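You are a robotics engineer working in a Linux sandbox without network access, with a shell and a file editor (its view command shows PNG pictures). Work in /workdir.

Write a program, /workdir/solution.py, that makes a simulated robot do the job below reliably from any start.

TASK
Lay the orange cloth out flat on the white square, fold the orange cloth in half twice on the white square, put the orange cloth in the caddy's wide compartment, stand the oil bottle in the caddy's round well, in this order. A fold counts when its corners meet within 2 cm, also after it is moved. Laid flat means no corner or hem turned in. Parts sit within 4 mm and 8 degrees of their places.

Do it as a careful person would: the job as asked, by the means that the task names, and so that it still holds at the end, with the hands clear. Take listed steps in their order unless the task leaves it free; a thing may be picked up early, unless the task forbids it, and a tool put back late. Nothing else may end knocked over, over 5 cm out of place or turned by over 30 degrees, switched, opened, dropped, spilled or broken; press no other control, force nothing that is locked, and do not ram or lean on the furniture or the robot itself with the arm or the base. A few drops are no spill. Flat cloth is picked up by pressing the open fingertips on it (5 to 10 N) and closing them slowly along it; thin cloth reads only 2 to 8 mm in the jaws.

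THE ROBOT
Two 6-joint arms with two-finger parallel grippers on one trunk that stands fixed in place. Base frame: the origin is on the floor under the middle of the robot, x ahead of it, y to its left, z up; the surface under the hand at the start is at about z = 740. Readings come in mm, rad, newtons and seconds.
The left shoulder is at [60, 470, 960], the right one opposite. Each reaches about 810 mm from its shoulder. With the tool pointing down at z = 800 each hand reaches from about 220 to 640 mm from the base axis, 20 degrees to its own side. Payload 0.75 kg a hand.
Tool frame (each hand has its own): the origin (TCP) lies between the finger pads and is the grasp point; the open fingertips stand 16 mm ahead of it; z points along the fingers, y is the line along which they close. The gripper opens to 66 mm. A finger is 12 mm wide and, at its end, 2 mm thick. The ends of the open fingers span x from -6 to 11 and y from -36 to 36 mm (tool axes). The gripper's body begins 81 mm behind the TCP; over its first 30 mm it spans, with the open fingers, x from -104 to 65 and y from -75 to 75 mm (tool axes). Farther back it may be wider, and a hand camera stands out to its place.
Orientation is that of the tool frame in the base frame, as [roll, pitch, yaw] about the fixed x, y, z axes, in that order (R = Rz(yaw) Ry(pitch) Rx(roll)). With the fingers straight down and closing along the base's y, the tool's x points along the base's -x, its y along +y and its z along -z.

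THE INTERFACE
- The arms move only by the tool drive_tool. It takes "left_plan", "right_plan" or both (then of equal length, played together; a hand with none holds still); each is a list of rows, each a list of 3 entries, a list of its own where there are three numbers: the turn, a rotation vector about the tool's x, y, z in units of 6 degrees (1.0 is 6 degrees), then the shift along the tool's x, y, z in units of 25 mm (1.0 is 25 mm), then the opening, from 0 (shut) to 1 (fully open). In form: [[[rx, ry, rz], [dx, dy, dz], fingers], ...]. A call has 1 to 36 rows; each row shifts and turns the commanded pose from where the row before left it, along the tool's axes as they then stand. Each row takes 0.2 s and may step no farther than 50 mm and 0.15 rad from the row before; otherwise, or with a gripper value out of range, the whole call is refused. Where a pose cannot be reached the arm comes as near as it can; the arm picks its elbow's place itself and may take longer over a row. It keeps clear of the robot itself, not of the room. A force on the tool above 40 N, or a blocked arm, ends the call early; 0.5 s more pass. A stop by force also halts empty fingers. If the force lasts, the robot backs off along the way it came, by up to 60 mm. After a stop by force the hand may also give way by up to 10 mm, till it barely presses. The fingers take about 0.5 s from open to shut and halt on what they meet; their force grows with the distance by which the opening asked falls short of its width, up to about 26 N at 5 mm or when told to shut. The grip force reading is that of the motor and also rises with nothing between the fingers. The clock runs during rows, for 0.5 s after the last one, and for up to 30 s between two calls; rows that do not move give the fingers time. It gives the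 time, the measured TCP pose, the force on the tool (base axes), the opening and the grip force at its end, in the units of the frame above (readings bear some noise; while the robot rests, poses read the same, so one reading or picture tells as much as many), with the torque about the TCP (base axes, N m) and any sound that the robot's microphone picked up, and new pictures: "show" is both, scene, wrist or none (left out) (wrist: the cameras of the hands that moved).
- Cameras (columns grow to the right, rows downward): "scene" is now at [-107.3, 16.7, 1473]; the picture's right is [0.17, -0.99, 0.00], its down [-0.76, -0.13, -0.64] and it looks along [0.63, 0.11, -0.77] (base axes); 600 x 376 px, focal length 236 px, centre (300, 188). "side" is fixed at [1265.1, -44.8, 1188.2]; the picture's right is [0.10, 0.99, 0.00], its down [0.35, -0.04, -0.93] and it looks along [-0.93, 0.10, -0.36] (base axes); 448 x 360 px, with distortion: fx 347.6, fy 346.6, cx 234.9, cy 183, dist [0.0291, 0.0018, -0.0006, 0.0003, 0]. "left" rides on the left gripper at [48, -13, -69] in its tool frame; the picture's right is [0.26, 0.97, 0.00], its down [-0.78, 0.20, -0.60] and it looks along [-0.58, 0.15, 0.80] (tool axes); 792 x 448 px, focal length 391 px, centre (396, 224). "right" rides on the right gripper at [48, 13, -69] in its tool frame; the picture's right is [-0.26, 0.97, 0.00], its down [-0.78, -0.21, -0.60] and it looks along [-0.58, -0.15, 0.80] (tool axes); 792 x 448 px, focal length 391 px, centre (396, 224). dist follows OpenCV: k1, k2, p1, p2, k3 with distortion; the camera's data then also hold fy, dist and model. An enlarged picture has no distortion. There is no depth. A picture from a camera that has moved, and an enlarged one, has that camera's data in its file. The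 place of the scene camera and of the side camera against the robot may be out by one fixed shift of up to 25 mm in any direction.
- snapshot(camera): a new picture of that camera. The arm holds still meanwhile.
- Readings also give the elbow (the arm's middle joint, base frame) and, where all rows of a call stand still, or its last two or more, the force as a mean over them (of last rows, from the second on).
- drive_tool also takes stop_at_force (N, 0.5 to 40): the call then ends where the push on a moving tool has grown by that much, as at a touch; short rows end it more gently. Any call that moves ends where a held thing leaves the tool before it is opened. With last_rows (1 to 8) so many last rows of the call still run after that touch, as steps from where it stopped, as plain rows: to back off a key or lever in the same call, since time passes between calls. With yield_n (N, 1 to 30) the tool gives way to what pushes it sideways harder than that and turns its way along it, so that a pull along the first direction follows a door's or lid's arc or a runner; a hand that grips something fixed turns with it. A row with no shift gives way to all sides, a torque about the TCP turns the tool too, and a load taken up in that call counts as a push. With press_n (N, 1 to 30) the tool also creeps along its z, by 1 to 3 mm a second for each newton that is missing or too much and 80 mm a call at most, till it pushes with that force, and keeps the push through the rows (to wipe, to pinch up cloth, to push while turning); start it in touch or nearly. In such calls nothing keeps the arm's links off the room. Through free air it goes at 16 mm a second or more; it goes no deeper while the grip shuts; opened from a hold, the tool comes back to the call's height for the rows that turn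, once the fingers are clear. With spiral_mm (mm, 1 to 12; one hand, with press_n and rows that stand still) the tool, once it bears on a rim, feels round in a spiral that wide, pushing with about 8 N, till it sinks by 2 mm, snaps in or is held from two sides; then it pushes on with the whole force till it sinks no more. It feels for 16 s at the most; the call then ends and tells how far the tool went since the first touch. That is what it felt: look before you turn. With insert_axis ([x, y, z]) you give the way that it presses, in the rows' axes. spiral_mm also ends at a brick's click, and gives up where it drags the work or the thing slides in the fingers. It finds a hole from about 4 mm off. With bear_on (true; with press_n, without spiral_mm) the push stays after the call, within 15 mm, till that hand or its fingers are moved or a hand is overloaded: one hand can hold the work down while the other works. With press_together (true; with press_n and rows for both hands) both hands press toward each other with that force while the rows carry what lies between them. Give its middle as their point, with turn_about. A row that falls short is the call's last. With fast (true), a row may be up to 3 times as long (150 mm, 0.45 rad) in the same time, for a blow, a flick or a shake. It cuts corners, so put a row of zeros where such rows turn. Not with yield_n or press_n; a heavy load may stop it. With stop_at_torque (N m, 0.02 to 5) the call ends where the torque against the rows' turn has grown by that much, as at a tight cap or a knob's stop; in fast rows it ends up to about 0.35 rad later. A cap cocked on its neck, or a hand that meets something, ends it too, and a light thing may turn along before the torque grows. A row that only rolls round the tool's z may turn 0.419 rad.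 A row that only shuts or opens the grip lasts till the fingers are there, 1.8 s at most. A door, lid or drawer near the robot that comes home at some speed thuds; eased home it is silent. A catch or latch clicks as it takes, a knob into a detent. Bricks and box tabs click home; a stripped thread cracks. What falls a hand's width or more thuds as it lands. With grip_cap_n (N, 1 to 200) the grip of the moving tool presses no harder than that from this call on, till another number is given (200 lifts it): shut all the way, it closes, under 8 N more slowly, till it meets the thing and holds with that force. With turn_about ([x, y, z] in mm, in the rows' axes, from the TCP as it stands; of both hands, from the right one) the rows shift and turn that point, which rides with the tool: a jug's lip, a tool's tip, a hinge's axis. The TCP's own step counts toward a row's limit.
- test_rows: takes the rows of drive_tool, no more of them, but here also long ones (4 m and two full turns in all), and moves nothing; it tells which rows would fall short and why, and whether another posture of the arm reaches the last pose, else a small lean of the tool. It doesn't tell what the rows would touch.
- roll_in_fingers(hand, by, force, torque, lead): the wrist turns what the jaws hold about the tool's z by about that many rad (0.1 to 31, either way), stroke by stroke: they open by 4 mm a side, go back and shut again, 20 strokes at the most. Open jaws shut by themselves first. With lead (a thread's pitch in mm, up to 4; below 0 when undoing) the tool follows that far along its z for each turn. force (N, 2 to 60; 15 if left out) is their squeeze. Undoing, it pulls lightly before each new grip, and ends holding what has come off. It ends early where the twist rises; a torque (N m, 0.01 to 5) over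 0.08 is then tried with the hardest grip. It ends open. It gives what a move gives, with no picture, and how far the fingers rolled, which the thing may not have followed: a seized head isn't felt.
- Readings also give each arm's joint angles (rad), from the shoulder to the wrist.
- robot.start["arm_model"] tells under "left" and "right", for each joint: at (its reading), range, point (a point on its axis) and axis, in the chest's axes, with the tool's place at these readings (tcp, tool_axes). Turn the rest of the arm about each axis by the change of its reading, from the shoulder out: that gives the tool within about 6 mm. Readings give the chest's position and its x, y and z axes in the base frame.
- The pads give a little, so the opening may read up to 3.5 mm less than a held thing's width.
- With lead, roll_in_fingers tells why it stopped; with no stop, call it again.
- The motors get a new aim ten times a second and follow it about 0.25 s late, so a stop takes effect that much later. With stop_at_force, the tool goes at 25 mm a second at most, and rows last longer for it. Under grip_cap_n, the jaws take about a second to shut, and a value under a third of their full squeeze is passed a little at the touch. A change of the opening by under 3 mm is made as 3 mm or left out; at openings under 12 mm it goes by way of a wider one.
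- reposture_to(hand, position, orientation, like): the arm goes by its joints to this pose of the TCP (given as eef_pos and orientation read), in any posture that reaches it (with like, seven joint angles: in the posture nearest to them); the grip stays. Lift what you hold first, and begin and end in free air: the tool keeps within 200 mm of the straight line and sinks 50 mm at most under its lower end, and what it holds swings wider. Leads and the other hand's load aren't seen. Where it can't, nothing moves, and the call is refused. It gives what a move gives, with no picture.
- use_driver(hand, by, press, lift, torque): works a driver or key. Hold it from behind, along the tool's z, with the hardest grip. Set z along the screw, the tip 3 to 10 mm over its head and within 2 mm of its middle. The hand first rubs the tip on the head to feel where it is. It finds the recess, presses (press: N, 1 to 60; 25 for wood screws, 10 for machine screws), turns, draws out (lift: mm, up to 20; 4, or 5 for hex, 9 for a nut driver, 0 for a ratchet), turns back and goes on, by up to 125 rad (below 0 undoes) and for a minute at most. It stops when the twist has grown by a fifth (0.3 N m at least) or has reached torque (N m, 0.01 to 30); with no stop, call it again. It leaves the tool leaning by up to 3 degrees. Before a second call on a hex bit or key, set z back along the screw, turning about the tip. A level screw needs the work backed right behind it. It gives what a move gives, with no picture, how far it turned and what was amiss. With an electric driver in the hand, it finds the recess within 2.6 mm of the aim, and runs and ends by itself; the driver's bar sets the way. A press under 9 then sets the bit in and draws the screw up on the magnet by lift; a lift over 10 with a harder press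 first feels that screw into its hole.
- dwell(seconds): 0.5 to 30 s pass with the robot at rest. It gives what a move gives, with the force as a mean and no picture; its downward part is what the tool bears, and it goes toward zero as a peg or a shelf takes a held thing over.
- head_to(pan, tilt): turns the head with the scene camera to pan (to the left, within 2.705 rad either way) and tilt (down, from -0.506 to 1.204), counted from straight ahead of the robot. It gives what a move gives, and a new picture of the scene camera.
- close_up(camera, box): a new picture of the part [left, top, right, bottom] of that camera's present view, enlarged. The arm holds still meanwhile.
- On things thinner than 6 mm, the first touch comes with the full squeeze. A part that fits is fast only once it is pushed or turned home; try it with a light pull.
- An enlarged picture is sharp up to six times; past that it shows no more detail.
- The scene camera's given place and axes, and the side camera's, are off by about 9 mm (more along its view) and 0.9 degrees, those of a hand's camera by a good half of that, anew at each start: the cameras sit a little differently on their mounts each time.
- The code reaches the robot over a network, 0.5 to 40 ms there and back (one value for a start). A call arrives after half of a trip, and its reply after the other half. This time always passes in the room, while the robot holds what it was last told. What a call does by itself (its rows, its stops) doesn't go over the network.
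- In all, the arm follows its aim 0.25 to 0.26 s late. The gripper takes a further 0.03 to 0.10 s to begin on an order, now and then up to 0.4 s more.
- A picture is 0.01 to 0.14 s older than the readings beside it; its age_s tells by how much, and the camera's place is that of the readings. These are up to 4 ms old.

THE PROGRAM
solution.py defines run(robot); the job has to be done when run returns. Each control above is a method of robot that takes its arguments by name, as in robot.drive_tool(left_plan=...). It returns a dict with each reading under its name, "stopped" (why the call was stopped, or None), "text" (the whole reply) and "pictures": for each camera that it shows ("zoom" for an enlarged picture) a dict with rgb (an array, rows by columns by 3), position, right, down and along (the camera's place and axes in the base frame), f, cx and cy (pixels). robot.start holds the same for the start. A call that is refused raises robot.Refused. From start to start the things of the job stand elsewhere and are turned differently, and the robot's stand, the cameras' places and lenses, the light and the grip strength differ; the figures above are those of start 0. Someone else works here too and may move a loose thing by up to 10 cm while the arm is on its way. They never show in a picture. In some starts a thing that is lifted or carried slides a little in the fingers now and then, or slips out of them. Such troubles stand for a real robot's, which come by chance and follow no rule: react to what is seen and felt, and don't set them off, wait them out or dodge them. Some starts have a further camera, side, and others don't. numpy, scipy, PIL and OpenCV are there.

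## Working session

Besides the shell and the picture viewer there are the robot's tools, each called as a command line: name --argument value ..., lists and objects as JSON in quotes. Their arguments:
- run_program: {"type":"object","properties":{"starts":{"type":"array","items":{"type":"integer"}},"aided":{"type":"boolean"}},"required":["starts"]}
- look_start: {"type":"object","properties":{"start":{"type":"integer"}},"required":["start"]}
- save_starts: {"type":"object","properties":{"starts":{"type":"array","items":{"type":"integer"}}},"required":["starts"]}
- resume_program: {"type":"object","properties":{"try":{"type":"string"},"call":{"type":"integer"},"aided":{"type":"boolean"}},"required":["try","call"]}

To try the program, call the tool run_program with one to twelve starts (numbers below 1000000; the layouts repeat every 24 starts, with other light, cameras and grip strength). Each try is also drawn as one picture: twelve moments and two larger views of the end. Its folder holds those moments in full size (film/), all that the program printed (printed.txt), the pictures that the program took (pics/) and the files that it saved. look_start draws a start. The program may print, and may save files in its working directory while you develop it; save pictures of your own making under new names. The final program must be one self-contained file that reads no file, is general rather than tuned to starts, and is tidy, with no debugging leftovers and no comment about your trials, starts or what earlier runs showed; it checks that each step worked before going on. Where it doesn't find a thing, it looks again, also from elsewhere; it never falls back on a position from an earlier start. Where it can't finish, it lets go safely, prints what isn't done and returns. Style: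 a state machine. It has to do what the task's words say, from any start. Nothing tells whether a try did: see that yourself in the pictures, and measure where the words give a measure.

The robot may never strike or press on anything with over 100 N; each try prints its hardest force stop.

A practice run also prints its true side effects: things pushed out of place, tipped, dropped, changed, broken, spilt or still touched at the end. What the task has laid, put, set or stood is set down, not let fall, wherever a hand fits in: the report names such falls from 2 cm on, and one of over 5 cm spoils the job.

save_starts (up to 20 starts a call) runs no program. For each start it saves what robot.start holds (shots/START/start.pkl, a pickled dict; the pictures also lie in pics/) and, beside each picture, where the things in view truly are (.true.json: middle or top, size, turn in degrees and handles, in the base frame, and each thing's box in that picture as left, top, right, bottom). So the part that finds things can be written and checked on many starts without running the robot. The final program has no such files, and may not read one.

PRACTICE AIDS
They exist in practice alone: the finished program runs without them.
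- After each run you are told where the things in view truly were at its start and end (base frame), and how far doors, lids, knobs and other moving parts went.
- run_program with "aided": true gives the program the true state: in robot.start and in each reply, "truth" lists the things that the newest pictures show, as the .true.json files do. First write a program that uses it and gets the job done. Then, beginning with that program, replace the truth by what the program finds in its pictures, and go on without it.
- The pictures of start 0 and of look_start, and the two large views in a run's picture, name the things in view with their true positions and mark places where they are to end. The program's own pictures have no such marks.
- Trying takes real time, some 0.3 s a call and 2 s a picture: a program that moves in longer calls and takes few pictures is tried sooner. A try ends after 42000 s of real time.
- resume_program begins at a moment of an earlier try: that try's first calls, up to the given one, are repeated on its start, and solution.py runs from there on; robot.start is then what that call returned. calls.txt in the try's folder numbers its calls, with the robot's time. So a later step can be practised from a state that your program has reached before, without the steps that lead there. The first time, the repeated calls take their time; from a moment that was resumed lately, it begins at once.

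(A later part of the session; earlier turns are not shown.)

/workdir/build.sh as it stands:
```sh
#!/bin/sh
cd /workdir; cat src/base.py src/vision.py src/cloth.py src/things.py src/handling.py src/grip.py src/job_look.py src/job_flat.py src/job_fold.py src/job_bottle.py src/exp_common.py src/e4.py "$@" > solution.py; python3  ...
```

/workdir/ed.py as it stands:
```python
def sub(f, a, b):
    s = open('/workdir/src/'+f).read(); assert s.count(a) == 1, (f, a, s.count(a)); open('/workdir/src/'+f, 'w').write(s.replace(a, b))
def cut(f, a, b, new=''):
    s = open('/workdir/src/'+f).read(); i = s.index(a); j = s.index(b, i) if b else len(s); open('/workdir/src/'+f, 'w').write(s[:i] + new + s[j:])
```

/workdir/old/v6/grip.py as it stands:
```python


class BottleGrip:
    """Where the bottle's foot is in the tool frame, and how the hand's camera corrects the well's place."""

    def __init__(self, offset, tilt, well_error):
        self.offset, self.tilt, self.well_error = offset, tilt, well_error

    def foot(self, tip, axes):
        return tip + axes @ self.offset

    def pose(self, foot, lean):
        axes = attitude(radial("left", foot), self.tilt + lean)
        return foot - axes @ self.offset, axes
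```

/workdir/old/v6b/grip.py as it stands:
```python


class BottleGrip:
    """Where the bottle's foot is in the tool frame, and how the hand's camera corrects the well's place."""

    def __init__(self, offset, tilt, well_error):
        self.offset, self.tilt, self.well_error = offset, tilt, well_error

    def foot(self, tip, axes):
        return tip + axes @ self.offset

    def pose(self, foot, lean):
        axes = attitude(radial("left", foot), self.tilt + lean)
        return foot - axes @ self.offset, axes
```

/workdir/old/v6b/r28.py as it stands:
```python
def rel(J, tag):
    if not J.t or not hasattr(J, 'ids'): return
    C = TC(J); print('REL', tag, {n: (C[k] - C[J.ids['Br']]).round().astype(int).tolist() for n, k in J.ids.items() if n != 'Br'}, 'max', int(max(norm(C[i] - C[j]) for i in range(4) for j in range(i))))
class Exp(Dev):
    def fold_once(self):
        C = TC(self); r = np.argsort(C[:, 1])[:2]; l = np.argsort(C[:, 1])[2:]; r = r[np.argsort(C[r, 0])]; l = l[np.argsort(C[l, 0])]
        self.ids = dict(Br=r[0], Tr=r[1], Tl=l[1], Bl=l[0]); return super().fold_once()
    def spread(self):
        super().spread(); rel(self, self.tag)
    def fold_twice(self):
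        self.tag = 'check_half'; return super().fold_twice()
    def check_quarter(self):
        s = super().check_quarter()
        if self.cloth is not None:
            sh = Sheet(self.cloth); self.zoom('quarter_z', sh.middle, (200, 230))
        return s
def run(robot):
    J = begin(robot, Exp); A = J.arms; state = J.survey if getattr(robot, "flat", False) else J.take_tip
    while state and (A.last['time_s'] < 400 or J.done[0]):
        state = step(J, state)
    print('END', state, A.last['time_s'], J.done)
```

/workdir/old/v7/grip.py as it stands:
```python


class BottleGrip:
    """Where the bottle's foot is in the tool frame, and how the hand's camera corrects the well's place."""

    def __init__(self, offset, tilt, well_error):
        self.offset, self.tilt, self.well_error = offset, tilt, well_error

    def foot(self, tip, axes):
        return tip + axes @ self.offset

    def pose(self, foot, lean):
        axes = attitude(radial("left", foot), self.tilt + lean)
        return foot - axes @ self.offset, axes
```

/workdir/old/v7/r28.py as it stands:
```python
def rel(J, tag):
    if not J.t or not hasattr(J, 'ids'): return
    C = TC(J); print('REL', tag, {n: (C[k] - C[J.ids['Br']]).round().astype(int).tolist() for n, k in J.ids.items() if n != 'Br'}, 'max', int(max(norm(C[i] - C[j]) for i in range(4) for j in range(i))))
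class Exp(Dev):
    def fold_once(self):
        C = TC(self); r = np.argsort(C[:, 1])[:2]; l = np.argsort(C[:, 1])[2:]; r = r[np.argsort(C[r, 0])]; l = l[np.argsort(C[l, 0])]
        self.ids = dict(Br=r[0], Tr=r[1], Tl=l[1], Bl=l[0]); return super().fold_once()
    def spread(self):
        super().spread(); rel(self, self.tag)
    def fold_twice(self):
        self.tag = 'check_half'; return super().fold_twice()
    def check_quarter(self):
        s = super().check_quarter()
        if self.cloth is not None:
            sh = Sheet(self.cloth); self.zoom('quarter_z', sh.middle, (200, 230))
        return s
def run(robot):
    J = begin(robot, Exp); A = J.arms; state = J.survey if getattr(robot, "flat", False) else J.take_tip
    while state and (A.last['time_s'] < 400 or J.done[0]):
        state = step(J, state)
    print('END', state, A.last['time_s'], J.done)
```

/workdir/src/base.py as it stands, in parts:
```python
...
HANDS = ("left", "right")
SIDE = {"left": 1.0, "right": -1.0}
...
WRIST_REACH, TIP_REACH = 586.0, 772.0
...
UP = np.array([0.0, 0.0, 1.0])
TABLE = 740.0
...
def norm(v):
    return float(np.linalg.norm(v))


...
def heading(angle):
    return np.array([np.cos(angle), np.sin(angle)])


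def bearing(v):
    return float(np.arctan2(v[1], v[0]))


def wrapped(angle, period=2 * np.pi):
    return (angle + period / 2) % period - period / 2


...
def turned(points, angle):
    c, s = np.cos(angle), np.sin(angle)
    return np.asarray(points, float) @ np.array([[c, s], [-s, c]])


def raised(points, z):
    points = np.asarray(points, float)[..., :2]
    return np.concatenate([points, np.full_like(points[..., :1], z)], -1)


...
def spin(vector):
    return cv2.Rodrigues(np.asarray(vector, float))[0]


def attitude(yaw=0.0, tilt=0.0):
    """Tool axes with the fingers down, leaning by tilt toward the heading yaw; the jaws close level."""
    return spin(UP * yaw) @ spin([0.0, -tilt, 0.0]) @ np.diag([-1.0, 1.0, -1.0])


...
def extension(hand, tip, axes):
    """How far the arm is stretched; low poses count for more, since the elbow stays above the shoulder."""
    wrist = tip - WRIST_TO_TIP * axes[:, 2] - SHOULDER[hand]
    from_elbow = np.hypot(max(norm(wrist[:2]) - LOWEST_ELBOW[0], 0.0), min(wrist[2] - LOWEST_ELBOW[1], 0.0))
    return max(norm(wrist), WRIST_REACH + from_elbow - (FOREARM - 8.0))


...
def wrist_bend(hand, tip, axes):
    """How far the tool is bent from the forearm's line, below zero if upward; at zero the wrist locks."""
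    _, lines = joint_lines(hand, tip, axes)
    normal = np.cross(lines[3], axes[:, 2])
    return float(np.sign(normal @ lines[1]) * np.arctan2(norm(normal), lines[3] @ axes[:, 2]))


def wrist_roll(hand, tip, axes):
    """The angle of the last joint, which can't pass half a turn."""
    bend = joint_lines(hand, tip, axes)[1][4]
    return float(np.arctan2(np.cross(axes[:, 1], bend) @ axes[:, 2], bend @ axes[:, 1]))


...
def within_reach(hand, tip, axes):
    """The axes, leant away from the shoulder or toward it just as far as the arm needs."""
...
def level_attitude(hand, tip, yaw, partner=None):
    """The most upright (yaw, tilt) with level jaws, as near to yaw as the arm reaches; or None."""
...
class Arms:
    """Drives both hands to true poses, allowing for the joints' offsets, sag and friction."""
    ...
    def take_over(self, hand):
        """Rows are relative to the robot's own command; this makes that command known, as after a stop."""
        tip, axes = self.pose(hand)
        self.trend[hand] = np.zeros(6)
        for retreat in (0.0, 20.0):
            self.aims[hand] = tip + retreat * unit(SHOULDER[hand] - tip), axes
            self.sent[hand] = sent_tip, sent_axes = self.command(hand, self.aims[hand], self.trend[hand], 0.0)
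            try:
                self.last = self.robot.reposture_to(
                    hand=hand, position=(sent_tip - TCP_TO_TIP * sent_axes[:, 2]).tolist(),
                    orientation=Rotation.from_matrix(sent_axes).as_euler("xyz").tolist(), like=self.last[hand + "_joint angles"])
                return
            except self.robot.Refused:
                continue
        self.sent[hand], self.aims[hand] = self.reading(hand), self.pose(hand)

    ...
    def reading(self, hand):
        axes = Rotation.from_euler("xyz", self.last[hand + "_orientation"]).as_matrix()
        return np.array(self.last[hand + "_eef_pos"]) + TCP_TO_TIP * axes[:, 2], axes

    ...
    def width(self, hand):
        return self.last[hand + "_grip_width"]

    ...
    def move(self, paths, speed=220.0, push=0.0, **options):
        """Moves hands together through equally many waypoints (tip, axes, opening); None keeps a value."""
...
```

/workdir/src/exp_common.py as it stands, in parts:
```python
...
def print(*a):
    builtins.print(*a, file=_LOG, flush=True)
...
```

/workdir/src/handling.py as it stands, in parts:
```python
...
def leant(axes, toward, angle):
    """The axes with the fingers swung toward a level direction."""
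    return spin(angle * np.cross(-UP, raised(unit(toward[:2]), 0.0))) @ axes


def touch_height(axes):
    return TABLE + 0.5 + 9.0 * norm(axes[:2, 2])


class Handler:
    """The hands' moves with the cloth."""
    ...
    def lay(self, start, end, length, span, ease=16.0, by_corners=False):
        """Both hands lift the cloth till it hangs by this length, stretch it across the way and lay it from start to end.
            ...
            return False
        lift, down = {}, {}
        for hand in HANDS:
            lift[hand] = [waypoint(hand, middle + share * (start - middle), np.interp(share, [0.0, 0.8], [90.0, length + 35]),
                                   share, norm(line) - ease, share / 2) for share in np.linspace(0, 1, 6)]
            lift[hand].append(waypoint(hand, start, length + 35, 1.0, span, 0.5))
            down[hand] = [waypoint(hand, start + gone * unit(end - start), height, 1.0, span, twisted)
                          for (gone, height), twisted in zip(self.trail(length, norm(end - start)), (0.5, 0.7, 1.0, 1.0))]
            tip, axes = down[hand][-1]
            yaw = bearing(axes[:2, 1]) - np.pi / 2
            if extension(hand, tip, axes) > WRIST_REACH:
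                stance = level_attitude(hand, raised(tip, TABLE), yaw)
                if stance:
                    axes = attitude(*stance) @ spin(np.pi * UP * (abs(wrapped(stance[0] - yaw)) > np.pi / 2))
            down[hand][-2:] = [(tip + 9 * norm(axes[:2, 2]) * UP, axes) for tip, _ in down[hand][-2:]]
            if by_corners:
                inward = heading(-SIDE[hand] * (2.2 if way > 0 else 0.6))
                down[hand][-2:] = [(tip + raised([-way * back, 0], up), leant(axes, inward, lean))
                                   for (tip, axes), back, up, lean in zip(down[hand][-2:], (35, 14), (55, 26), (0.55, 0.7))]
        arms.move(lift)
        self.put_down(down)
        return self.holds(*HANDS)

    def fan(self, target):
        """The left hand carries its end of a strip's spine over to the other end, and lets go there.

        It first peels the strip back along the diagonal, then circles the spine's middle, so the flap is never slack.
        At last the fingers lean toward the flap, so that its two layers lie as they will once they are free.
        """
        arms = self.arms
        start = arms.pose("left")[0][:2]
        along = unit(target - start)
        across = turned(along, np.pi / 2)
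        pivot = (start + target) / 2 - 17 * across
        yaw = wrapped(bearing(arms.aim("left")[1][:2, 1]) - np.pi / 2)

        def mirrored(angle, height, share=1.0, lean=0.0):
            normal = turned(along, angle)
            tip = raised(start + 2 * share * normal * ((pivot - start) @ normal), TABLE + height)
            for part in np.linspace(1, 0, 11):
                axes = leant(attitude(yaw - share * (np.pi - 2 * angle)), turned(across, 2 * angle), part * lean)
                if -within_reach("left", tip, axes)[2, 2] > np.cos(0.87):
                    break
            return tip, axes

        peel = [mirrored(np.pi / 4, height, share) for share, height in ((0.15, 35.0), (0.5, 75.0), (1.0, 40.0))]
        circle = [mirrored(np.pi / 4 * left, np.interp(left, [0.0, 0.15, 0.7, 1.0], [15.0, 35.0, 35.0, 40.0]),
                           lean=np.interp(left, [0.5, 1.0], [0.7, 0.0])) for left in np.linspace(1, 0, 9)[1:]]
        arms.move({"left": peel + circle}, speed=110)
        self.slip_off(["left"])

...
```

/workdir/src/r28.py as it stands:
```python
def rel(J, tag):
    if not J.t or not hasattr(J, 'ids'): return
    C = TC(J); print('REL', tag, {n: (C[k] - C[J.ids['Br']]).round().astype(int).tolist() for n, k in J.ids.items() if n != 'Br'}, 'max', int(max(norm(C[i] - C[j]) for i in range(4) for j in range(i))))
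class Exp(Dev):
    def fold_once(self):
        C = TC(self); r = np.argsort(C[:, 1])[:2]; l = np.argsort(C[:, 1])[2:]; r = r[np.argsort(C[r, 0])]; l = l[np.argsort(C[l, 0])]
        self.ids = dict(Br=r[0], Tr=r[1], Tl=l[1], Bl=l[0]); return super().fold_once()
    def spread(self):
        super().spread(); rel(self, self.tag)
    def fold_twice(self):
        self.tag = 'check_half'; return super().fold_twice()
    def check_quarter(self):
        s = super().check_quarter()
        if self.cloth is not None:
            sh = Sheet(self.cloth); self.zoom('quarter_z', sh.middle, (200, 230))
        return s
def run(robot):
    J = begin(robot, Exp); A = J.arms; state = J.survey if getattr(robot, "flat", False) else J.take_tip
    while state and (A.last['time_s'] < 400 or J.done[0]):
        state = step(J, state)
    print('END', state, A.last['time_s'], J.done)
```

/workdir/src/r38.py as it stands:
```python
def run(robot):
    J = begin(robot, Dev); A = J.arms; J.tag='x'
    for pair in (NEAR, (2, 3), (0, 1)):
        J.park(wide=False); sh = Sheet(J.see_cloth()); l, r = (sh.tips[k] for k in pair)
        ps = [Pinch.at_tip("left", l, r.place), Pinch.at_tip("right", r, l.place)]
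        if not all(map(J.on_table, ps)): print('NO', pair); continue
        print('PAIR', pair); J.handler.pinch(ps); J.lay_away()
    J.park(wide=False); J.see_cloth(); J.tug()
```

```bash
cd /workdir; cat > /tmp/dbg.py <<'EOF'
import sys; sys.path.insert(0,'/workdir')
exec(open('/workdir/src/base.py').read()); exec(open('/workdir/src/handling.py').read())
np.set_printoptions(precision=2,suppress=True)
for tip in ([594,124,770],[638,122,772],[660,140,772],[589,-38,770]):
  tip=np.array(tip,float)
  for hd in (2.2,1.9,1.57):
    for lean in (0,.4,.7):
      yaw=0.7
      st=level_attitude('left',raised(tip,TABLE),yaw)
      if not st: print(tip,'none'); break
      ax=attitude(*st); a=leant(ax,heading(-hd),lean); b=within_reach('left',tip,a)
      print(tip,hd,lean,'stance',np.array(st),'ext %.0f %.0f'%(extension('left',tip,a),extension('left',tip,b)),'tilt %.2f'%np.arccos(-b[2,2]),'bend %.2f'%wrist_bend('left',tip,b))
EOF
python3 /tmp/dbg.py; cat sur/out1/log.txt | cut -c1-220 | head -50
```

```text
[594. 124. 770.] 2.2 0 stance [0.19 0.38] ext 581 581 tilt 0.38 bend 1.07
[594. 124. 770.] 2.2 0.4 stance [0.19 0.38] ext 584 584 tilt 0.28 bend 1.09
[594. 124. 770.] 2.2 0.7 stance [0.19 0.38] ext 593 585 tilt 0.51 bend 1.13
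[594. 124. 770.] 1.9 0 stance [0.19 0.38] ext 581 581 tilt 0.38 bend 1.07
[594. 124. 770.] 1.9 0.4 stance [0.19 0.38] ext 559 559 tilt 0.38 bend 0.83
[594. 124. 770.] 1.9 0.7 stance [0.19 0.38] ext 551 551 tilt 0.59 bend 0.80
[594. 124. 770.] 1.57 0 stance [0.19 0.38] ext 581 581 tilt 0.38 bend 1.07
[594. 124. 770.] 1.57 0.4 stance [0.19 0.38] ext 535 535 tilt 0.49 bend 0.60
[594. 124. 770.] 1.57 0.7 stance [0.19 0.38] ext 514 514 tilt 0.71 bend 0.44
[638. 122. 772.] 2.2 0 stance [-0.05  0.56] ext 576 576 tilt 0.56 bend 0.81
[638. 122. 772.] 2.2 0.4 stance [-0.05  0.56] ext 581 581 tilt 0.46 bend 0.84
[638. 122. 772.] 2.2 0.7 stance [-0.05  0.56] ext 591 585 tilt 0.60 bend 0.93
[638. 122. 772.] 1.9 0 stance [-0.05  0.56] ext 576 576 tilt 0.56 bend 0.81
[638. 122. 772.] 1.9 0.4 stance [-0.05  0.56] ext 559 559 tilt 0.58 bend 0.59
[638. 122. 772.] 1.9 0.7 stance [-0.05  0.56] ext 554 554 tilt 0.73 bend 0.60
[638. 122. 772.] 1.57 0 stance [-0.05  0.56] ext 576 576 tilt 0.56 bend 0.81
[638. 122. 772.] 1.57 0.4 stance [-0.05  0.56] ext 539 539 tilt 0.69 bend 0.36
[638. 122. 772.] 1.57 0.7 stance [-0.05  0.56] ext 529 532 tilt 0.85 bend 0.31
[660. 140. 772.] 2.2 0 stance [-0.02  0.64] ext 574 574 tilt 0.64 bend 0.73
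[660. 140. 772.] 2.2 0.4 stance [-0.02  0.64] ext 580 580 tilt 0.51 bend 0.77
[660. 140. 772.] 2.2 0.7 stance [-0.02  0.64] ext 591 585 tilt 0.61 bend 0.86
[660. 140. 772.] 1.9 0 stance [-0.02  0.64] ext 574 574 tilt 0.64 bend 0.73
[660. 140. 772.] 1.9 0.4 stance [-0.02  0.64] ext 558 558 tilt 0.63 bend 0.52
[660. 140. 772.] 1.9 0.7 stance [-0.02  0.64] ext 556 556 tilt 0.75 bend 0.53
[660. 140. 772.] 1.57 0 stance [-0.02  0.64] ext 574 574 tilt 0.64 bend 0.73
[660. 140. 772.] 1.57 0.4 stance [-0.02  0.64] ext 542 543 tilt 0.74 bend 0.31
[660. 140. 772.] 1.57 0.7 stance [-0.02  0.64] ext 534 541 tilt 0.81 bend 0.31
[589. -38. 770.] none
[589. -38. 770.] none
[589. -38. 770.] none
## find_square 0 call 2
dS [0. 0.]
STATE {'square': [500.0, 10.0], 'dS': [0.0, 0.0], 'offsets': {'left': [0.0, 0.0, 0.0, 0.0, 0.0, 0.0], 'right': [0.0, 0.0, 0.0, 0.0, 0.0, 0.0]}, 'mount': {'left': [0.0, 0.0, 0.0, 0.0, 0.0, 0.0], 'right': [0.0, 0.0, 0.0, 0
LOOK 1 x area 1.00 [[350, -140, 742], [350, 160, 741], [650, 160, 741], [650, -140, 741]] (1.0, 746) real 0
   sheet sides [302.  299.3 305.3 300.3] fill 1.001 gaps [2.1 0.8 3.2 0.5] cuts [1.4 1.4 0.3 0.4] wav [0.4 2.8 0.8 0.9] yaw -0.01 mid [ 0.4 -0.3]
PAIR (3, 0)
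  PINCH [('l', [359.0, 151.0], 'yaw -2.36 tilt 0.13 askew 0.00 op 30', 0), ('r', [359.0, -131.0], 'yaw 2.38 tilt 0.13 askew 0.00 op 30', 0)]
  pinch<logged_pinch       t=7.9 | l [355.2 147.5 753.6] lag[ 0.  0. -0.] F[0 0 0] w30.0 | r [ 355.4 -127.6  753.6] lag[ 0. -0. -0.] F[0 0 0] w30.0
  press_on<shut_on         t=9.0 | l [355.2 147.5 741.6] lag[ 0.  0. -0.] F[0 0 0] w30.0 | r [ 355.4 -127.6  741.6] lag[ 0. -0. -0.] F[0 0 0] w30.0
  shut_on<pinch            t=10.9 | l [365.7 136.9 741.6] lag[0.  0.  1.2] F[0 0 0] w2.0 | r [ 365.8 -116.7  741.6] lag[ 0.  -0.   1.2] F[0 0 0] w2.0
  lay<lay_open             t=11.8 | l [365.7 128.9 785. ] lag[ 0.  0. -0.] F[0 0 0] w2.0 | r [ 365.8 -108.7  785. ] lag[ 0. -0. -0.] F[0 0 0] w2.0
  lay<lay_open             t=15.1 | l [ 253.   134.8 1063. ] lag[-0.  0.  0.] F[0 0 0] w2.0 | r [ 253.  -134.8 1063. ] lag[ 0. -0.  0.] F[0 0 0] w2.0
LOOK 2 hang None [[247, -146, 1066], [250, 145, 1065], [243, 132, 775], [259, -125, 775]] (0.07, 1066) real 3
   hand->corners {'left': [281, 11, 288, 388], 'right': [13, 280, 393, 288]}
  put_down<lay             t=18.4 | l [614.  134.8 775.5] lag[-0.  0.  0.] F[0 0 0] w2.0 | r [ 614.  -134.8  775.5] lag[-0.  0.  0.] F[0 0 0] w2.0
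  slip_off<lay_open        t=20.1 | l [613.4 167.6 823.4] lag[-0.  0.  0.] F[0 0 0] w30.0 | r [ 613.4 -167.6  823.4] lag[-0.  0.  0.] F[0 0 0] w30.0
LOOK 3 x area 0.86 [[617, -115, 764], [604, 148, 743], [350, 136, 741], [364, -119, 752]] (0.85, 767) real 5
   sheet sides [277.4 277.  275.6 278.2] fill 1.009 gaps [  2.2 -18.1   1.   -1.7] cuts [ 1.6 -1.1  0.5  0.9] wav [0.5 4.  0.5 2. ] yaw 0.05 mid [-3.6 -5.8]
PAIR (2, 3)
  PINCH [('l', [618.0, 140.0], 'yaw -0.72 tilt 0.36 askew 0.00 op 30', 22), ('r', [359.0, 128.0], 'yaw 0.86 tilt 0.47 askew 0.00 op 30', 1)]
  pinch<logged_pinch       t=25.5 | l [624.5 134.3 755.7] lag[-0.  0. -0.] F[0 0 0] w30.0 | r [364.1 133.8 756.6] lag[-0. -0. -0.] F[0 0 0] w30.0
  press_on<shut_on         t=26.6 | l [624.5 134.3 743.7] lag[-0.  0. -0.] F[0 0 0] w30.0 | r [364.1 133.8 744.6] lag[-0. -0. -0.] F[0 0 0] w30.0
  shut_on<pinch            t=28.5 | l [614.6 123.  743.7] lag[-0.   0.   1.2] F[0 0 0] w2.0 | r [375.5 124.1 744.6] lag[-0.  -0.   1.2] F[0 0 0] w2.0
  lay<lay_open             t=29.2 | l [606.6 123.1 785. ] lag[-0.  0. -0.] F[0 0 0] w2.0 | r [383.5 124.  785. ] lag[-0. -0. -0.] F[0 0 0] w2.0
  lay<lay_open             t=34.7 | l [ 253.   127.6 1063. ] lag[0. 0. 0.] F[0 0 0] w2.0 | r [ 253.  -127.6 1063. ] lag[-0. -0. -0.] F[0 0 0] w2.0
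LOOK 4 hang None [[254, 108, 781], [237, 139, 1055], [245, -128, 1065], [243, -117, 757]] (0.05, 1067) real 10
   hand->corners {'left': [283, 21, 256, 392], 'right': [367, 267, 8, 306]}
  STOP drive_tool None ['out of reach']
  put_down<lay             CUT t=38.6 | l [584.4 127.6 802.5] lag[0. 0. 0.] F[0 0 0] w2.0 | r [ 584.4 -127.6  802. ] lag[0. 0. 0.] F[0 0 0] w2.0
  slip_off<lay_open        t=40.3 | l [585.8 166.  838.5] lag[0. 0. 0.] F[0 0 0] w30.0 | r [ 584.3 -157.2  853.9] lag[ 0. -0.  0.] F[0 0 0] w30.0
LOOK 5 x area 0.86 [[344, 135, 741], [632, 124, 758], [575, -139, 744], [322, -118, 741]] (0.85, 762) real 13
   sheet sides [277.9 276.7 276.9 277.9] fill 1.006 gaps [  1.9   0.1 -15.    0.1] cuts [1.5 1.4 3.6 1.2] wav [0.9 1.7 0.7 0.5] yaw -0.09 mid [-28.7  -1.5]
PAIR (0, 1)
  PINCH [('l', [331.0, -109.0], 'yaw -0.87 tilt 0.32 askew 0.00 op 30', 0), ('r', [590.0, -131.0], 'yaw 0.70 tilt 0.26 askew 0.00 op 30', 23)]
  pinch<logged_pinch       t=47.5 | l [ 336.4 -115.8  755.3] lag[-0.  0. -0.] F[0 0 0] w30.0 | r [ 595.2 -126.6  754.8] lag[-0. -0. -0.] F[0 0 0] w30.0
  press_on<shut_on         t=48.6 | l [ 336.4 -115.8  743.4] lag[-0.   0.   0.1] F[0 0 0] w30.0 | r [ 595.2 -126.6  742.8] lag[-0. -0. -0.] F[0 0 0] w30.0
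  shut_on<pinch            t=50.5 | l [ 347.9 -106.1  743.4] lag[-0.   0.   1.2] F[0 0 0] w2.0 | r [ 585.5 -115.2  742.8] lag[-0.  -0.   1.2] F[0 0 0] w2.0
  lay<lay_open             t=51.4 | l [ 355.9 -106.4  785. ] lag[-0.  0. -0.] F[0 0 0] w2.0 | r [ 577.5 -114.9  785. ] lag[-0. -0. -0.] F[0 0 0] w2.0
  lay<lay_open             t=56.7 | l [ 253.   126.9 1063. ] lag[-0.  0.  0.] F[0 0 0] w2.0 | r [ 253.  -126.9 1063. ] lag[0. 0. 0.] F[0 0 0] w2.0
LOOK 6 hang None [[241, 119, 777], [252, -77, 790], [236, -141, 1066], [243, 124, 1065]] (0.05, 1068) real 17
   hand->corners {'left': [286, 341, 268, 11], 'right': [377, 278, 22, 251]}
  STOP drive_tool None ['out of reach']
  put_down<lay             CUT t=60.6 | l [587.7 126.9 799.1] lag[0. 0. 0.] F[0 0 0] w2.0 | r [ 584.4 -126.9  802.5] lag[0. 0. 0.] F[0 0 0] w2.0
  slip_off<lay_open        t=62.3 | l [587.4 157.  850.4] lag[0. 0. 0.] F[0 0 0] w30.0 | r [ 585.9 -165.3  838.5] lag[0. 0. 0.] F[0 0 0] w30.0
LOOK 7 x area 0.75 [[333, 129, 741], [380, -87, 745], [609, -108, 769], [589, 95, 745]] (0.74, 769) real 21
   sheet sides [269.  265.9 281.5 217.8] fill 0.980 gaps [ 6.3 -4.2 18.9  0.1] cuts [ 8.4  7.9 17.8  0.9] wav [11.   3.5  0.4  5.7] yaw 0.02 mid [-17.3   5.6]
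  drag<slide_to            t=68.7 | l [365.2 111.5 755.6] lag[-0.  0. -0.] F[0 0 0] w16.0 | r [390.4 -68.8 755.3] lag[-0. -0. -0.] F[0 0 0] w16.0
  press_on<drag            t=69.8 | l [365.2 111.5 743.6] lag[-0.  0. -0.] F[0 0 0] w16.0 | r [390.4 -68.8 743.3] lag[-0. -0. -0.] F[0 0 0] w16.0
  drag<slide_to            t=70.7 | l [368.4 104.2 743.6] lag[-0.   0.   0.5] F[0 0 0] w16.0 | r [382.4 -80.3 743.3] lag[-0.  -0.   0.5] F[0 0 0] w16.0
  drag<slide_to            t=71.6 | l [372.   95.8 743.6] lag[-0.   0.   0.5] F[0 0 0] w16.0 | r [373.4 -93.5 743.3] lag[-0.  -0.   0.5] F[0 0 0] w16.0
```

```bash
cd /workdir; cat > /tmp/dbg.py <<'EOF'
import sys; sys.path.insert(0,'/workdir')
exec(open('/workdir/src/base.py').read()); exec(open('/workdir/src/handling.py').read())
np.set_printoptions(precision=2,suppress=True)
joint_lag=lambda *a:np.zeros(6)
class R:
    Refused=Exception
    def __init__(s,poses):
        s.cmd={h:(p-16*a[:,2],a) for h,(p,a) in poses.items()}; s.start=s.reply(); s.v=False
    def reply(m):
        r=dict(time_s=0,stopped=None,text='')
        for h in HANDS:
            p,A=m.cmd[h]; r.update({h+'_eef_pos':p.tolist(),h+'_orientation':Rotation.from_matrix(A).as_euler('xyz').tolist(),h+'_grip_width':2.,h+'_joint angles':[0]*7})
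        return r
    def reposture_to(m,**k): return m.reply()
    def drive_tool(m,left_plan=None,right_plan=None,**o):
        for h,p in (('left',left_plan),('right',right_plan)):
            for r,d,f in p or []:
                r=np.radians(6)*np.array(r); d=25*np.array(d); P,A=m.cmd[h]; P,A=P+A@d,A@spin(r); m.cmd[h]=(P,A); tip=P+16*A[:,2]
                if h=='left': print(h,tip.round(),'ext %.0f turn %.3f z'%(extension(h,tip,A),norm(r)),A[:,2],'roll %.2f bend %.2f'%(wrist_roll(h,tip,A),wrist_bend(h,tip,A)))
        print('--'); return m.reply()
r=R({'left':(np.array([614.6,123,743.7]),attitude(-.72,.36)),'right':(np.array([375.5,124,744]),attitude(.86,.47))})
A=Arms(r); H=Handler(A); H.held={h:1 for h in HANDS}
H.lay(np.array([253.,0]),np.array([628.,0]),288.,255.,by_corners=True)
EOF
python3 /tmp/dbg.py | tail -32
```

```text
left [ 253.  127. 1063.] ext 464 turn 0.080 z [-0.01 -0.27 -0.96] roll 2.50 bend 1.38
--
left [ 253.  127. 1048.] ext 454 turn 0.000 z [-0.01 -0.27 -0.96] roll 2.49 bend 1.33
left [ 283.  127. 1032.] ext 457 turn 0.058 z [ 0.01 -0.27 -0.96] roll 2.48 bend 1.29
left [ 314.  127. 1015.] ext 461 turn 0.058 z [ 0.02 -0.27 -0.96] roll 2.47 bend 1.25
left [344. 127. 999.] ext 468 turn 0.058 z [ 0.04 -0.26 -0.96] roll 2.48 bend 1.22
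left [375. 127. 983.] ext 477 turn 0.058 z [ 0.05 -0.26 -0.96] roll 2.48 bend 1.19
left [403. 127. 959.] ext 474 turn 0.107 z [ 0.04 -0.34 -0.94] roll 2.41 bend 1.09
left [430. 127. 936.] ext 475 turn 0.107 z [ 0.03 -0.42 -0.91] roll 2.33 bend 1.02
left [458. 127. 912.] ext 480 turn 0.107 z [ 0.01 -0.5  -0.87] roll 2.23 bend 0.97
left [485. 127. 888.] ext 490 turn 0.107 z [ 0.   -0.57 -0.82] roll 2.15 bend 0.96
left [513. 127. 865.] ext 505 turn 0.107 z [-0.01 -0.64 -0.77] roll 2.08 bend 0.97
left [540. 127. 841.] ext 523 turn 0.107 z [-0.03 -0.7  -0.71] roll 2.04 bend 1.01
left [568. 127. 817.] ext 546 turn 0.107 z [-0.04 -0.76 -0.65] roll 2.04 bend 1.08
left [571. 127. 814.] ext 547 turn 0.133 z [-0.04 -0.81 -0.58] roll 1.85 bend 1.09
left [575. 127. 811.] ext 552 turn 0.133 z [-0.04 -0.86 -0.51] roll 1.67 bend 1.12
left [578. 127. 808.] ext 560 turn 0.133 z [-0.04 -0.9  -0.44] roll 1.50 bend 1.16
left [581. 127. 805.] ext 569 turn 0.133 z [-0.04 -0.93 -0.36] roll 1.34 bend 1.20
left [584. 127. 803.] ext 580 turn 0.133 z [-0.04 -0.96 -0.28] roll 1.19 bend 1.24
left [594. 124. 788.] ext 600 turn 0.148 z [-0.01 -0.98 -0.2 ] roll 1.03 bend 1.26
left [599. 123. 786.] ext 612 turn 0.148 z [ 0.01 -0.99 -0.12] roll 0.88 bend -1.30
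left [603. 122. 785.] ext 626 turn 0.148 z [ 0.01 -1.   -0.04] roll 0.75 bend -1.34
left [607. 122. 784.] ext 643 turn 0.148 z [ 0.   -1.    0.04] roll 0.67 bend -1.39
left [611. 121. 782.] ext 662 turn 0.148 z [-0.02 -0.99  0.12] roll 0.72 bend -1.40
left [615. 120. 781.] ext 682 turn 0.148 z [-0.04 -0.98  0.2 ] roll 0.57 bend -1.46
left [619. 120. 780.] ext 703 turn 0.148 z [-0.08 -0.96  0.28] roll 0.43 bend -1.53
left [622. 119. 779.] ext 725 turn 0.148 z [-0.13 -0.93  0.35] roll 0.29 bend -1.61
left [625. 119. 777.] ext 747 turn 0.148 z [-0.18 -0.89  0.41] roll 0.16 bend -1.68
left [624. 119. 778.] ext 764 turn 0.148 z [-0.24 -0.85  0.47] roll 0.04 bend -1.77
left [623. 120. 779.] ext 781 turn 0.148 z [-0.3  -0.81  0.51] roll -0.08 bend -1.85
left [622. 121. 780.] ext 797 turn 0.148 z [-0.37 -0.76  0.54] roll -0.19 bend -1.93
--
```

```bash
cd /workdir; cat ed.py; python3 - <<'EOF'
from ed import *
sub('handling.py','''def touch_height(axes):''','''def leaning(hand, tip, yaw, toward, angle):
    """Axes that lean by up to this angle: less where the arm's reach would bring the gripper down to the table."""
    for part in np.linspace(1, 0, 11):
        axes = leant(attitude(yaw), toward, part * angle)
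        if -within_reach(hand, tip, axes)[2, 2] > np.cos(0.87):
            break
    return axes


def touch_height(axes):''')
cut('handling.py','''            tip, axes = down[hand][-1]
            yaw =''','''        arms.move(lift)
''','''            tip, axes = down[hand][-1]
            yaw = bearing(axes[:2, 1]) - np.pi / 2
            if by_corners:
                inward = heading(-SIDE[hand] * (2.0 if way > 0 else 0.6))
                ends = [tip + raised([-way * back, 0], up) for (tip, _), back, up in zip(down[hand][-2:], (35, 14), (55, 26))]
                down[hand][-2:] = [(tip, leaning(hand, tip, yaw, inward, lean)) for tip, lean in zip(ends, (0.6, 0.8))]
                continue
            stance = extension(hand, tip, axes) > WRIST_REACH and level_attitude(hand, raised(tip, TABLE), yaw)
            if stance:
                axes = attitude(*stance) @ spin(np.pi * UP * (abs(wrapped(stance[0] - yaw)) > np.pi / 2))
            down[hand][-2:] = [(tip + 9 * norm(axes[:2, 2]) * UP, axes) for tip, _ in down[hand][-2:]]
''')
cut('handling.py','''            for part in np.linspace(1, 0, 11):
                axes = leant(attitude(yaw - share''','''
        peel = [''','''            return tip, leaning("left", tip, yaw - share * (np.pi - 2 * angle), turned(across, 2 * angle), lean)
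''')
EOF
sed -n '/def lay(/,/def scoop/p' src/handling.py; python3 /tmp/dbg.py | tail -22
```

```text
def sub(f, a, b):
    s = open('/workdir/src/'+f).read(); assert s.count(a) == 1, (f, a, s.count(a)); open('/workdir/src/'+f, 'w').write(s.replace(a, b))
def cut(f, a, b, new=''):
    s = open('/workdir/src/'+f).read(); i = s.index(a); j = s.index(b, i) if b else len(s); open('/workdir/src/'+f, 'w').write(s[:i] + new + s[j:])
    def lay(self, start, end, length, span, ease=16.0, by_corners=False):
        """Both hands lift the cloth till it hangs by this length, stretch it across the way and lay it from start to end.

        Jaws that hold corners turn with them, which keeps the hem between them from rolling over, and end leaning.
        True if both hands still hold the cloth.
        """
        arms = self.arms
        tips = {hand: arms.pose(hand)[0][:2] for hand in HANDS}
        middle, line = (tips["left"] + tips["right"]) / 2, tips["left"] - tips["right"]
        turn = wrapped(np.pi / 2 - bearing(line))
        yaws = {hand: radial(hand, tips[hand]) + wrapped(bearing(arms.aim(hand)[1][:2, 1]) - np.pi / 2 - radial(hand, tips[hand]))
                for hand in HANDS}
        way = np.sign(end[0] - start[0])
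        twists = {hand: by_corners * (0.7 * way * SIDE[hand] - wrapped(yaws[hand] - bearing(line), np.pi)) for hand in HANDS}

        def waypoint(hand, place, height, share, width, twisted=0.0):
            half = SIDE[hand] * width / 2 * heading(bearing(line) + share * turn)
            tip = raised(place + half, TABLE + height)
            yaw = yaws[hand] + share * turn + twisted * twists[hand]
            yaw = np.clip(yaw, radial(hand, tip) - 2.6, radial(hand, tip) + 2.6)
            return tip, attitude(yaw, lean_from(place - half, tip, yaw))

        arms.move({hand: [(raised(tips[hand] - SIDE[hand] * ease / 2 * unit(line), TABLE + 45),)] for hand in HANDS})
        if not self.holds(*HANDS):
            return False
        lift, down = {}, {}
        for hand in HANDS:
            lift[hand] = [waypoint(hand, middle + share * (start - middle), np.interp(share, [0.0, 0.8], [90.0, length + 35]),
                                   share, norm(line) - ease, share / 2) for share in np.linspace(0, 1, 6)]
            lift[hand].append(waypoint(hand, start, length + 35, 1.0, span, 0.5))
            down[hand] = [waypoint(hand, start + gone * unit(end - start), height, 1.0, span, twisted)
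                          for (gone, height), twisted in zip(self.trail(length, norm(end - start)), (0.5, 0.7, 1.0, 1.0))]
            tip, axes = down[hand][-1]
            yaw = bearing(axes[:2, 1]) - np.pi / 2
            if by_corners:
                inward = heading(-SIDE[hand] * (2.0 if way > 0 else 0.6))
                ends = [tip + raised([-way * back, 0], up) for (tip, _), back, up in zip(down[hand][-2:], (35, 14), (55, 26))]
                down[hand][-2:] = [(tip, leaning(hand, tip, yaw, inward, lean)) for tip, lean in zip(ends, (0.6, 0.8))]
                continue
            stance = extension(hand, tip, axes) > WRIST_REACH and level_attitude(hand, raised(tip, TABLE), yaw)
            if stance:
                axes = attitude(*stance) @ spin(np.pi * UP * (abs(wrapped(stance[0] - yaw)) > np.pi / 2))
            down[hand][-2:] = [(tip + 9 * norm(axes[:2, 2]) * UP, axes) for tip, _ in down[hand][-2:]]
        arms.move(lift)
        self.put_down(down)
        return self.holds(*HANDS)

    def fan(self, target):
        """The left hand carries its end of a strip's spine over to the other end, and lets go there.

        It first peels the strip back along the diagonal, then circles the spine's middle, so the flap is never slack.
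        At last the fingers lean toward the flap, so that its two layers lie as they will once they are free.
        """
        arms = self.arms
        start = arms.pose("left")[0][:2]
        along = unit(target - start)
        across = turned(along, np.pi / 2)
        pivot = (start + target) / 2 - 17 * across
        yaw = wrapped(bearing(arms.aim("left")[1][:2, 1]) - np.pi / 2)

        def mirrored(angle, height, share=1.0, lean=0.0):
            normal = turned(along, angle)
            tip = raised(start + 2 * share * normal * ((pivot - start) @ normal), TABLE + height)
            return tip, leaning("left", tip, yaw - share * (np.pi - 2 * angle), turned(across, 2 * angle), lean)

        peel = [mirrored(np.pi / 4, height, share) for share, height in ((0.15, 35.0), (0.5, 75.0), (1.0, 40.0))]
        circle = [mirrored(np.pi / 4 * left, np.interp(left, [0.0, 0.15, 0.7, 1.0], [15.0, 35.0, 35.0, 40.0]),
                           lean=np.interp(left, [0.5, 1.0], [0.7, 0.0])) for left in np.linspace(1, 0, 9)[1:]]
        arms.move({"left": peel + circle}, speed=110)
        self.slip_off(["left"])

    def scoop(self, place, inward, depth, opening=34.0):
left [ 294.  121. 1063.] ext 474 turn 0.104 z [-0.1  -0.4  -0.91] roll 2.07 bend 1.36
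left [ 274.  116. 1063.] ext 460 turn 0.104 z [-0.06 -0.41 -0.91] roll 2.23 bend 1.29
left [ 253.  112. 1063.] ext 447 turn 0.104 z [-0.02 -0.42 -0.91] roll 2.41 bend 1.22
left [ 253.  120. 1063.] ext 456 turn 0.080 z [-0.01 -0.35 -0.94] roll 2.46 bend 1.30
left [ 253.  127. 1063.] ext 464 turn 0.080 z [-0.01 -0.27 -0.96] roll 2.50 bend 1.38
--
left [ 253.  127. 1048.] ext 454 turn 0.000 z [-0.01 -0.27 -0.96] roll 2.49 bend 1.33
left [ 283.  127. 1032.] ext 457 turn 0.058 z [ 0.01 -0.27 -0.96] roll 2.48 bend 1.29
left [ 314.  127. 1015.] ext 461 turn 0.058 z [ 0.02 -0.27 -0.96] roll 2.47 bend 1.25
left [344. 127. 999.] ext 468 turn 0.058 z [ 0.04 -0.26 -0.96] roll 2.48 bend 1.22
left [375. 127. 983.] ext 477 turn 0.058 z [ 0.05 -0.26 -0.96] roll 2.48 bend 1.19
left [403. 127. 959.] ext 481 turn 0.071 z [ 0.02 -0.31 -0.95] roll 2.41 bend 1.14
left [430. 127. 934.] ext 490 turn 0.071 z [-0.01 -0.36 -0.93] roll 2.35 bend 1.11
left [458. 127. 910.] ext 502 turn 0.071 z [-0.04 -0.4  -0.92] roll 2.29 bend 1.11
left [485. 127. 886.] ext 518 turn 0.071 z [-0.07 -0.45 -0.89] roll 2.24 bend 1.12
left [513. 127. 862.] ext 537 turn 0.071 z [-0.1  -0.49 -0.87] roll 2.21 bend 1.16
left [540. 127. 837.] ext 559 turn 0.071 z [-0.12 -0.53 -0.84] roll 2.21 bend 1.22
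left [568. 127. 813.] ext 585 turn 0.071 z [-0.15 -0.57 -0.81] roll 2.25 bend 1.32
left [583. 127. 799.] ext 583 turn 0.099 z [-0.1  -0.62 -0.78] roll 2.13 bend 1.23
left [599. 127. 786.] ext 582 turn 0.099 z [-0.04 -0.67 -0.75] roll 2.01 bend 1.15
left [614. 127. 772.] ext 586 turn 0.099 z [ 0.02 -0.71 -0.71] roll 1.89 bend 1.08
--
```

```bash
cd /workdir; ./build.sh src/r38.py; (for s in 1 3 5; do python3 sur/mock.py $s flat; done) > /tmp/m1.txt 2>&1 & (for s in 2 4 0; do python3 sur/mock.py $s flat; done) > /tmp/m2.txt 2>&1; wait; cat /tmp/m1.txt /tmp/m2.txt; grep -c CUT sur/out*/log.txt
```

```text
done 1 72.40000000000038 32
done 3 72.20000000000037 32
done 5 53.800000000000175 24
done 2 31.399999999999945 16
done 4 73.00000000000038 32
done 0 51.000000000000135 24
sur/out0/log.txt:0
sur/out1/log.txt:0
sur/out2/log.txt:0
sur/out3/log.txt:0
sur/out4/log.txt:0
sur/out5/log.txt:0
```

```bash
cd /workdir; ./build.sh src/r28.py; mkdir -p old/v8; cp src/*.py old/v8/
```

```text
(no output)
```

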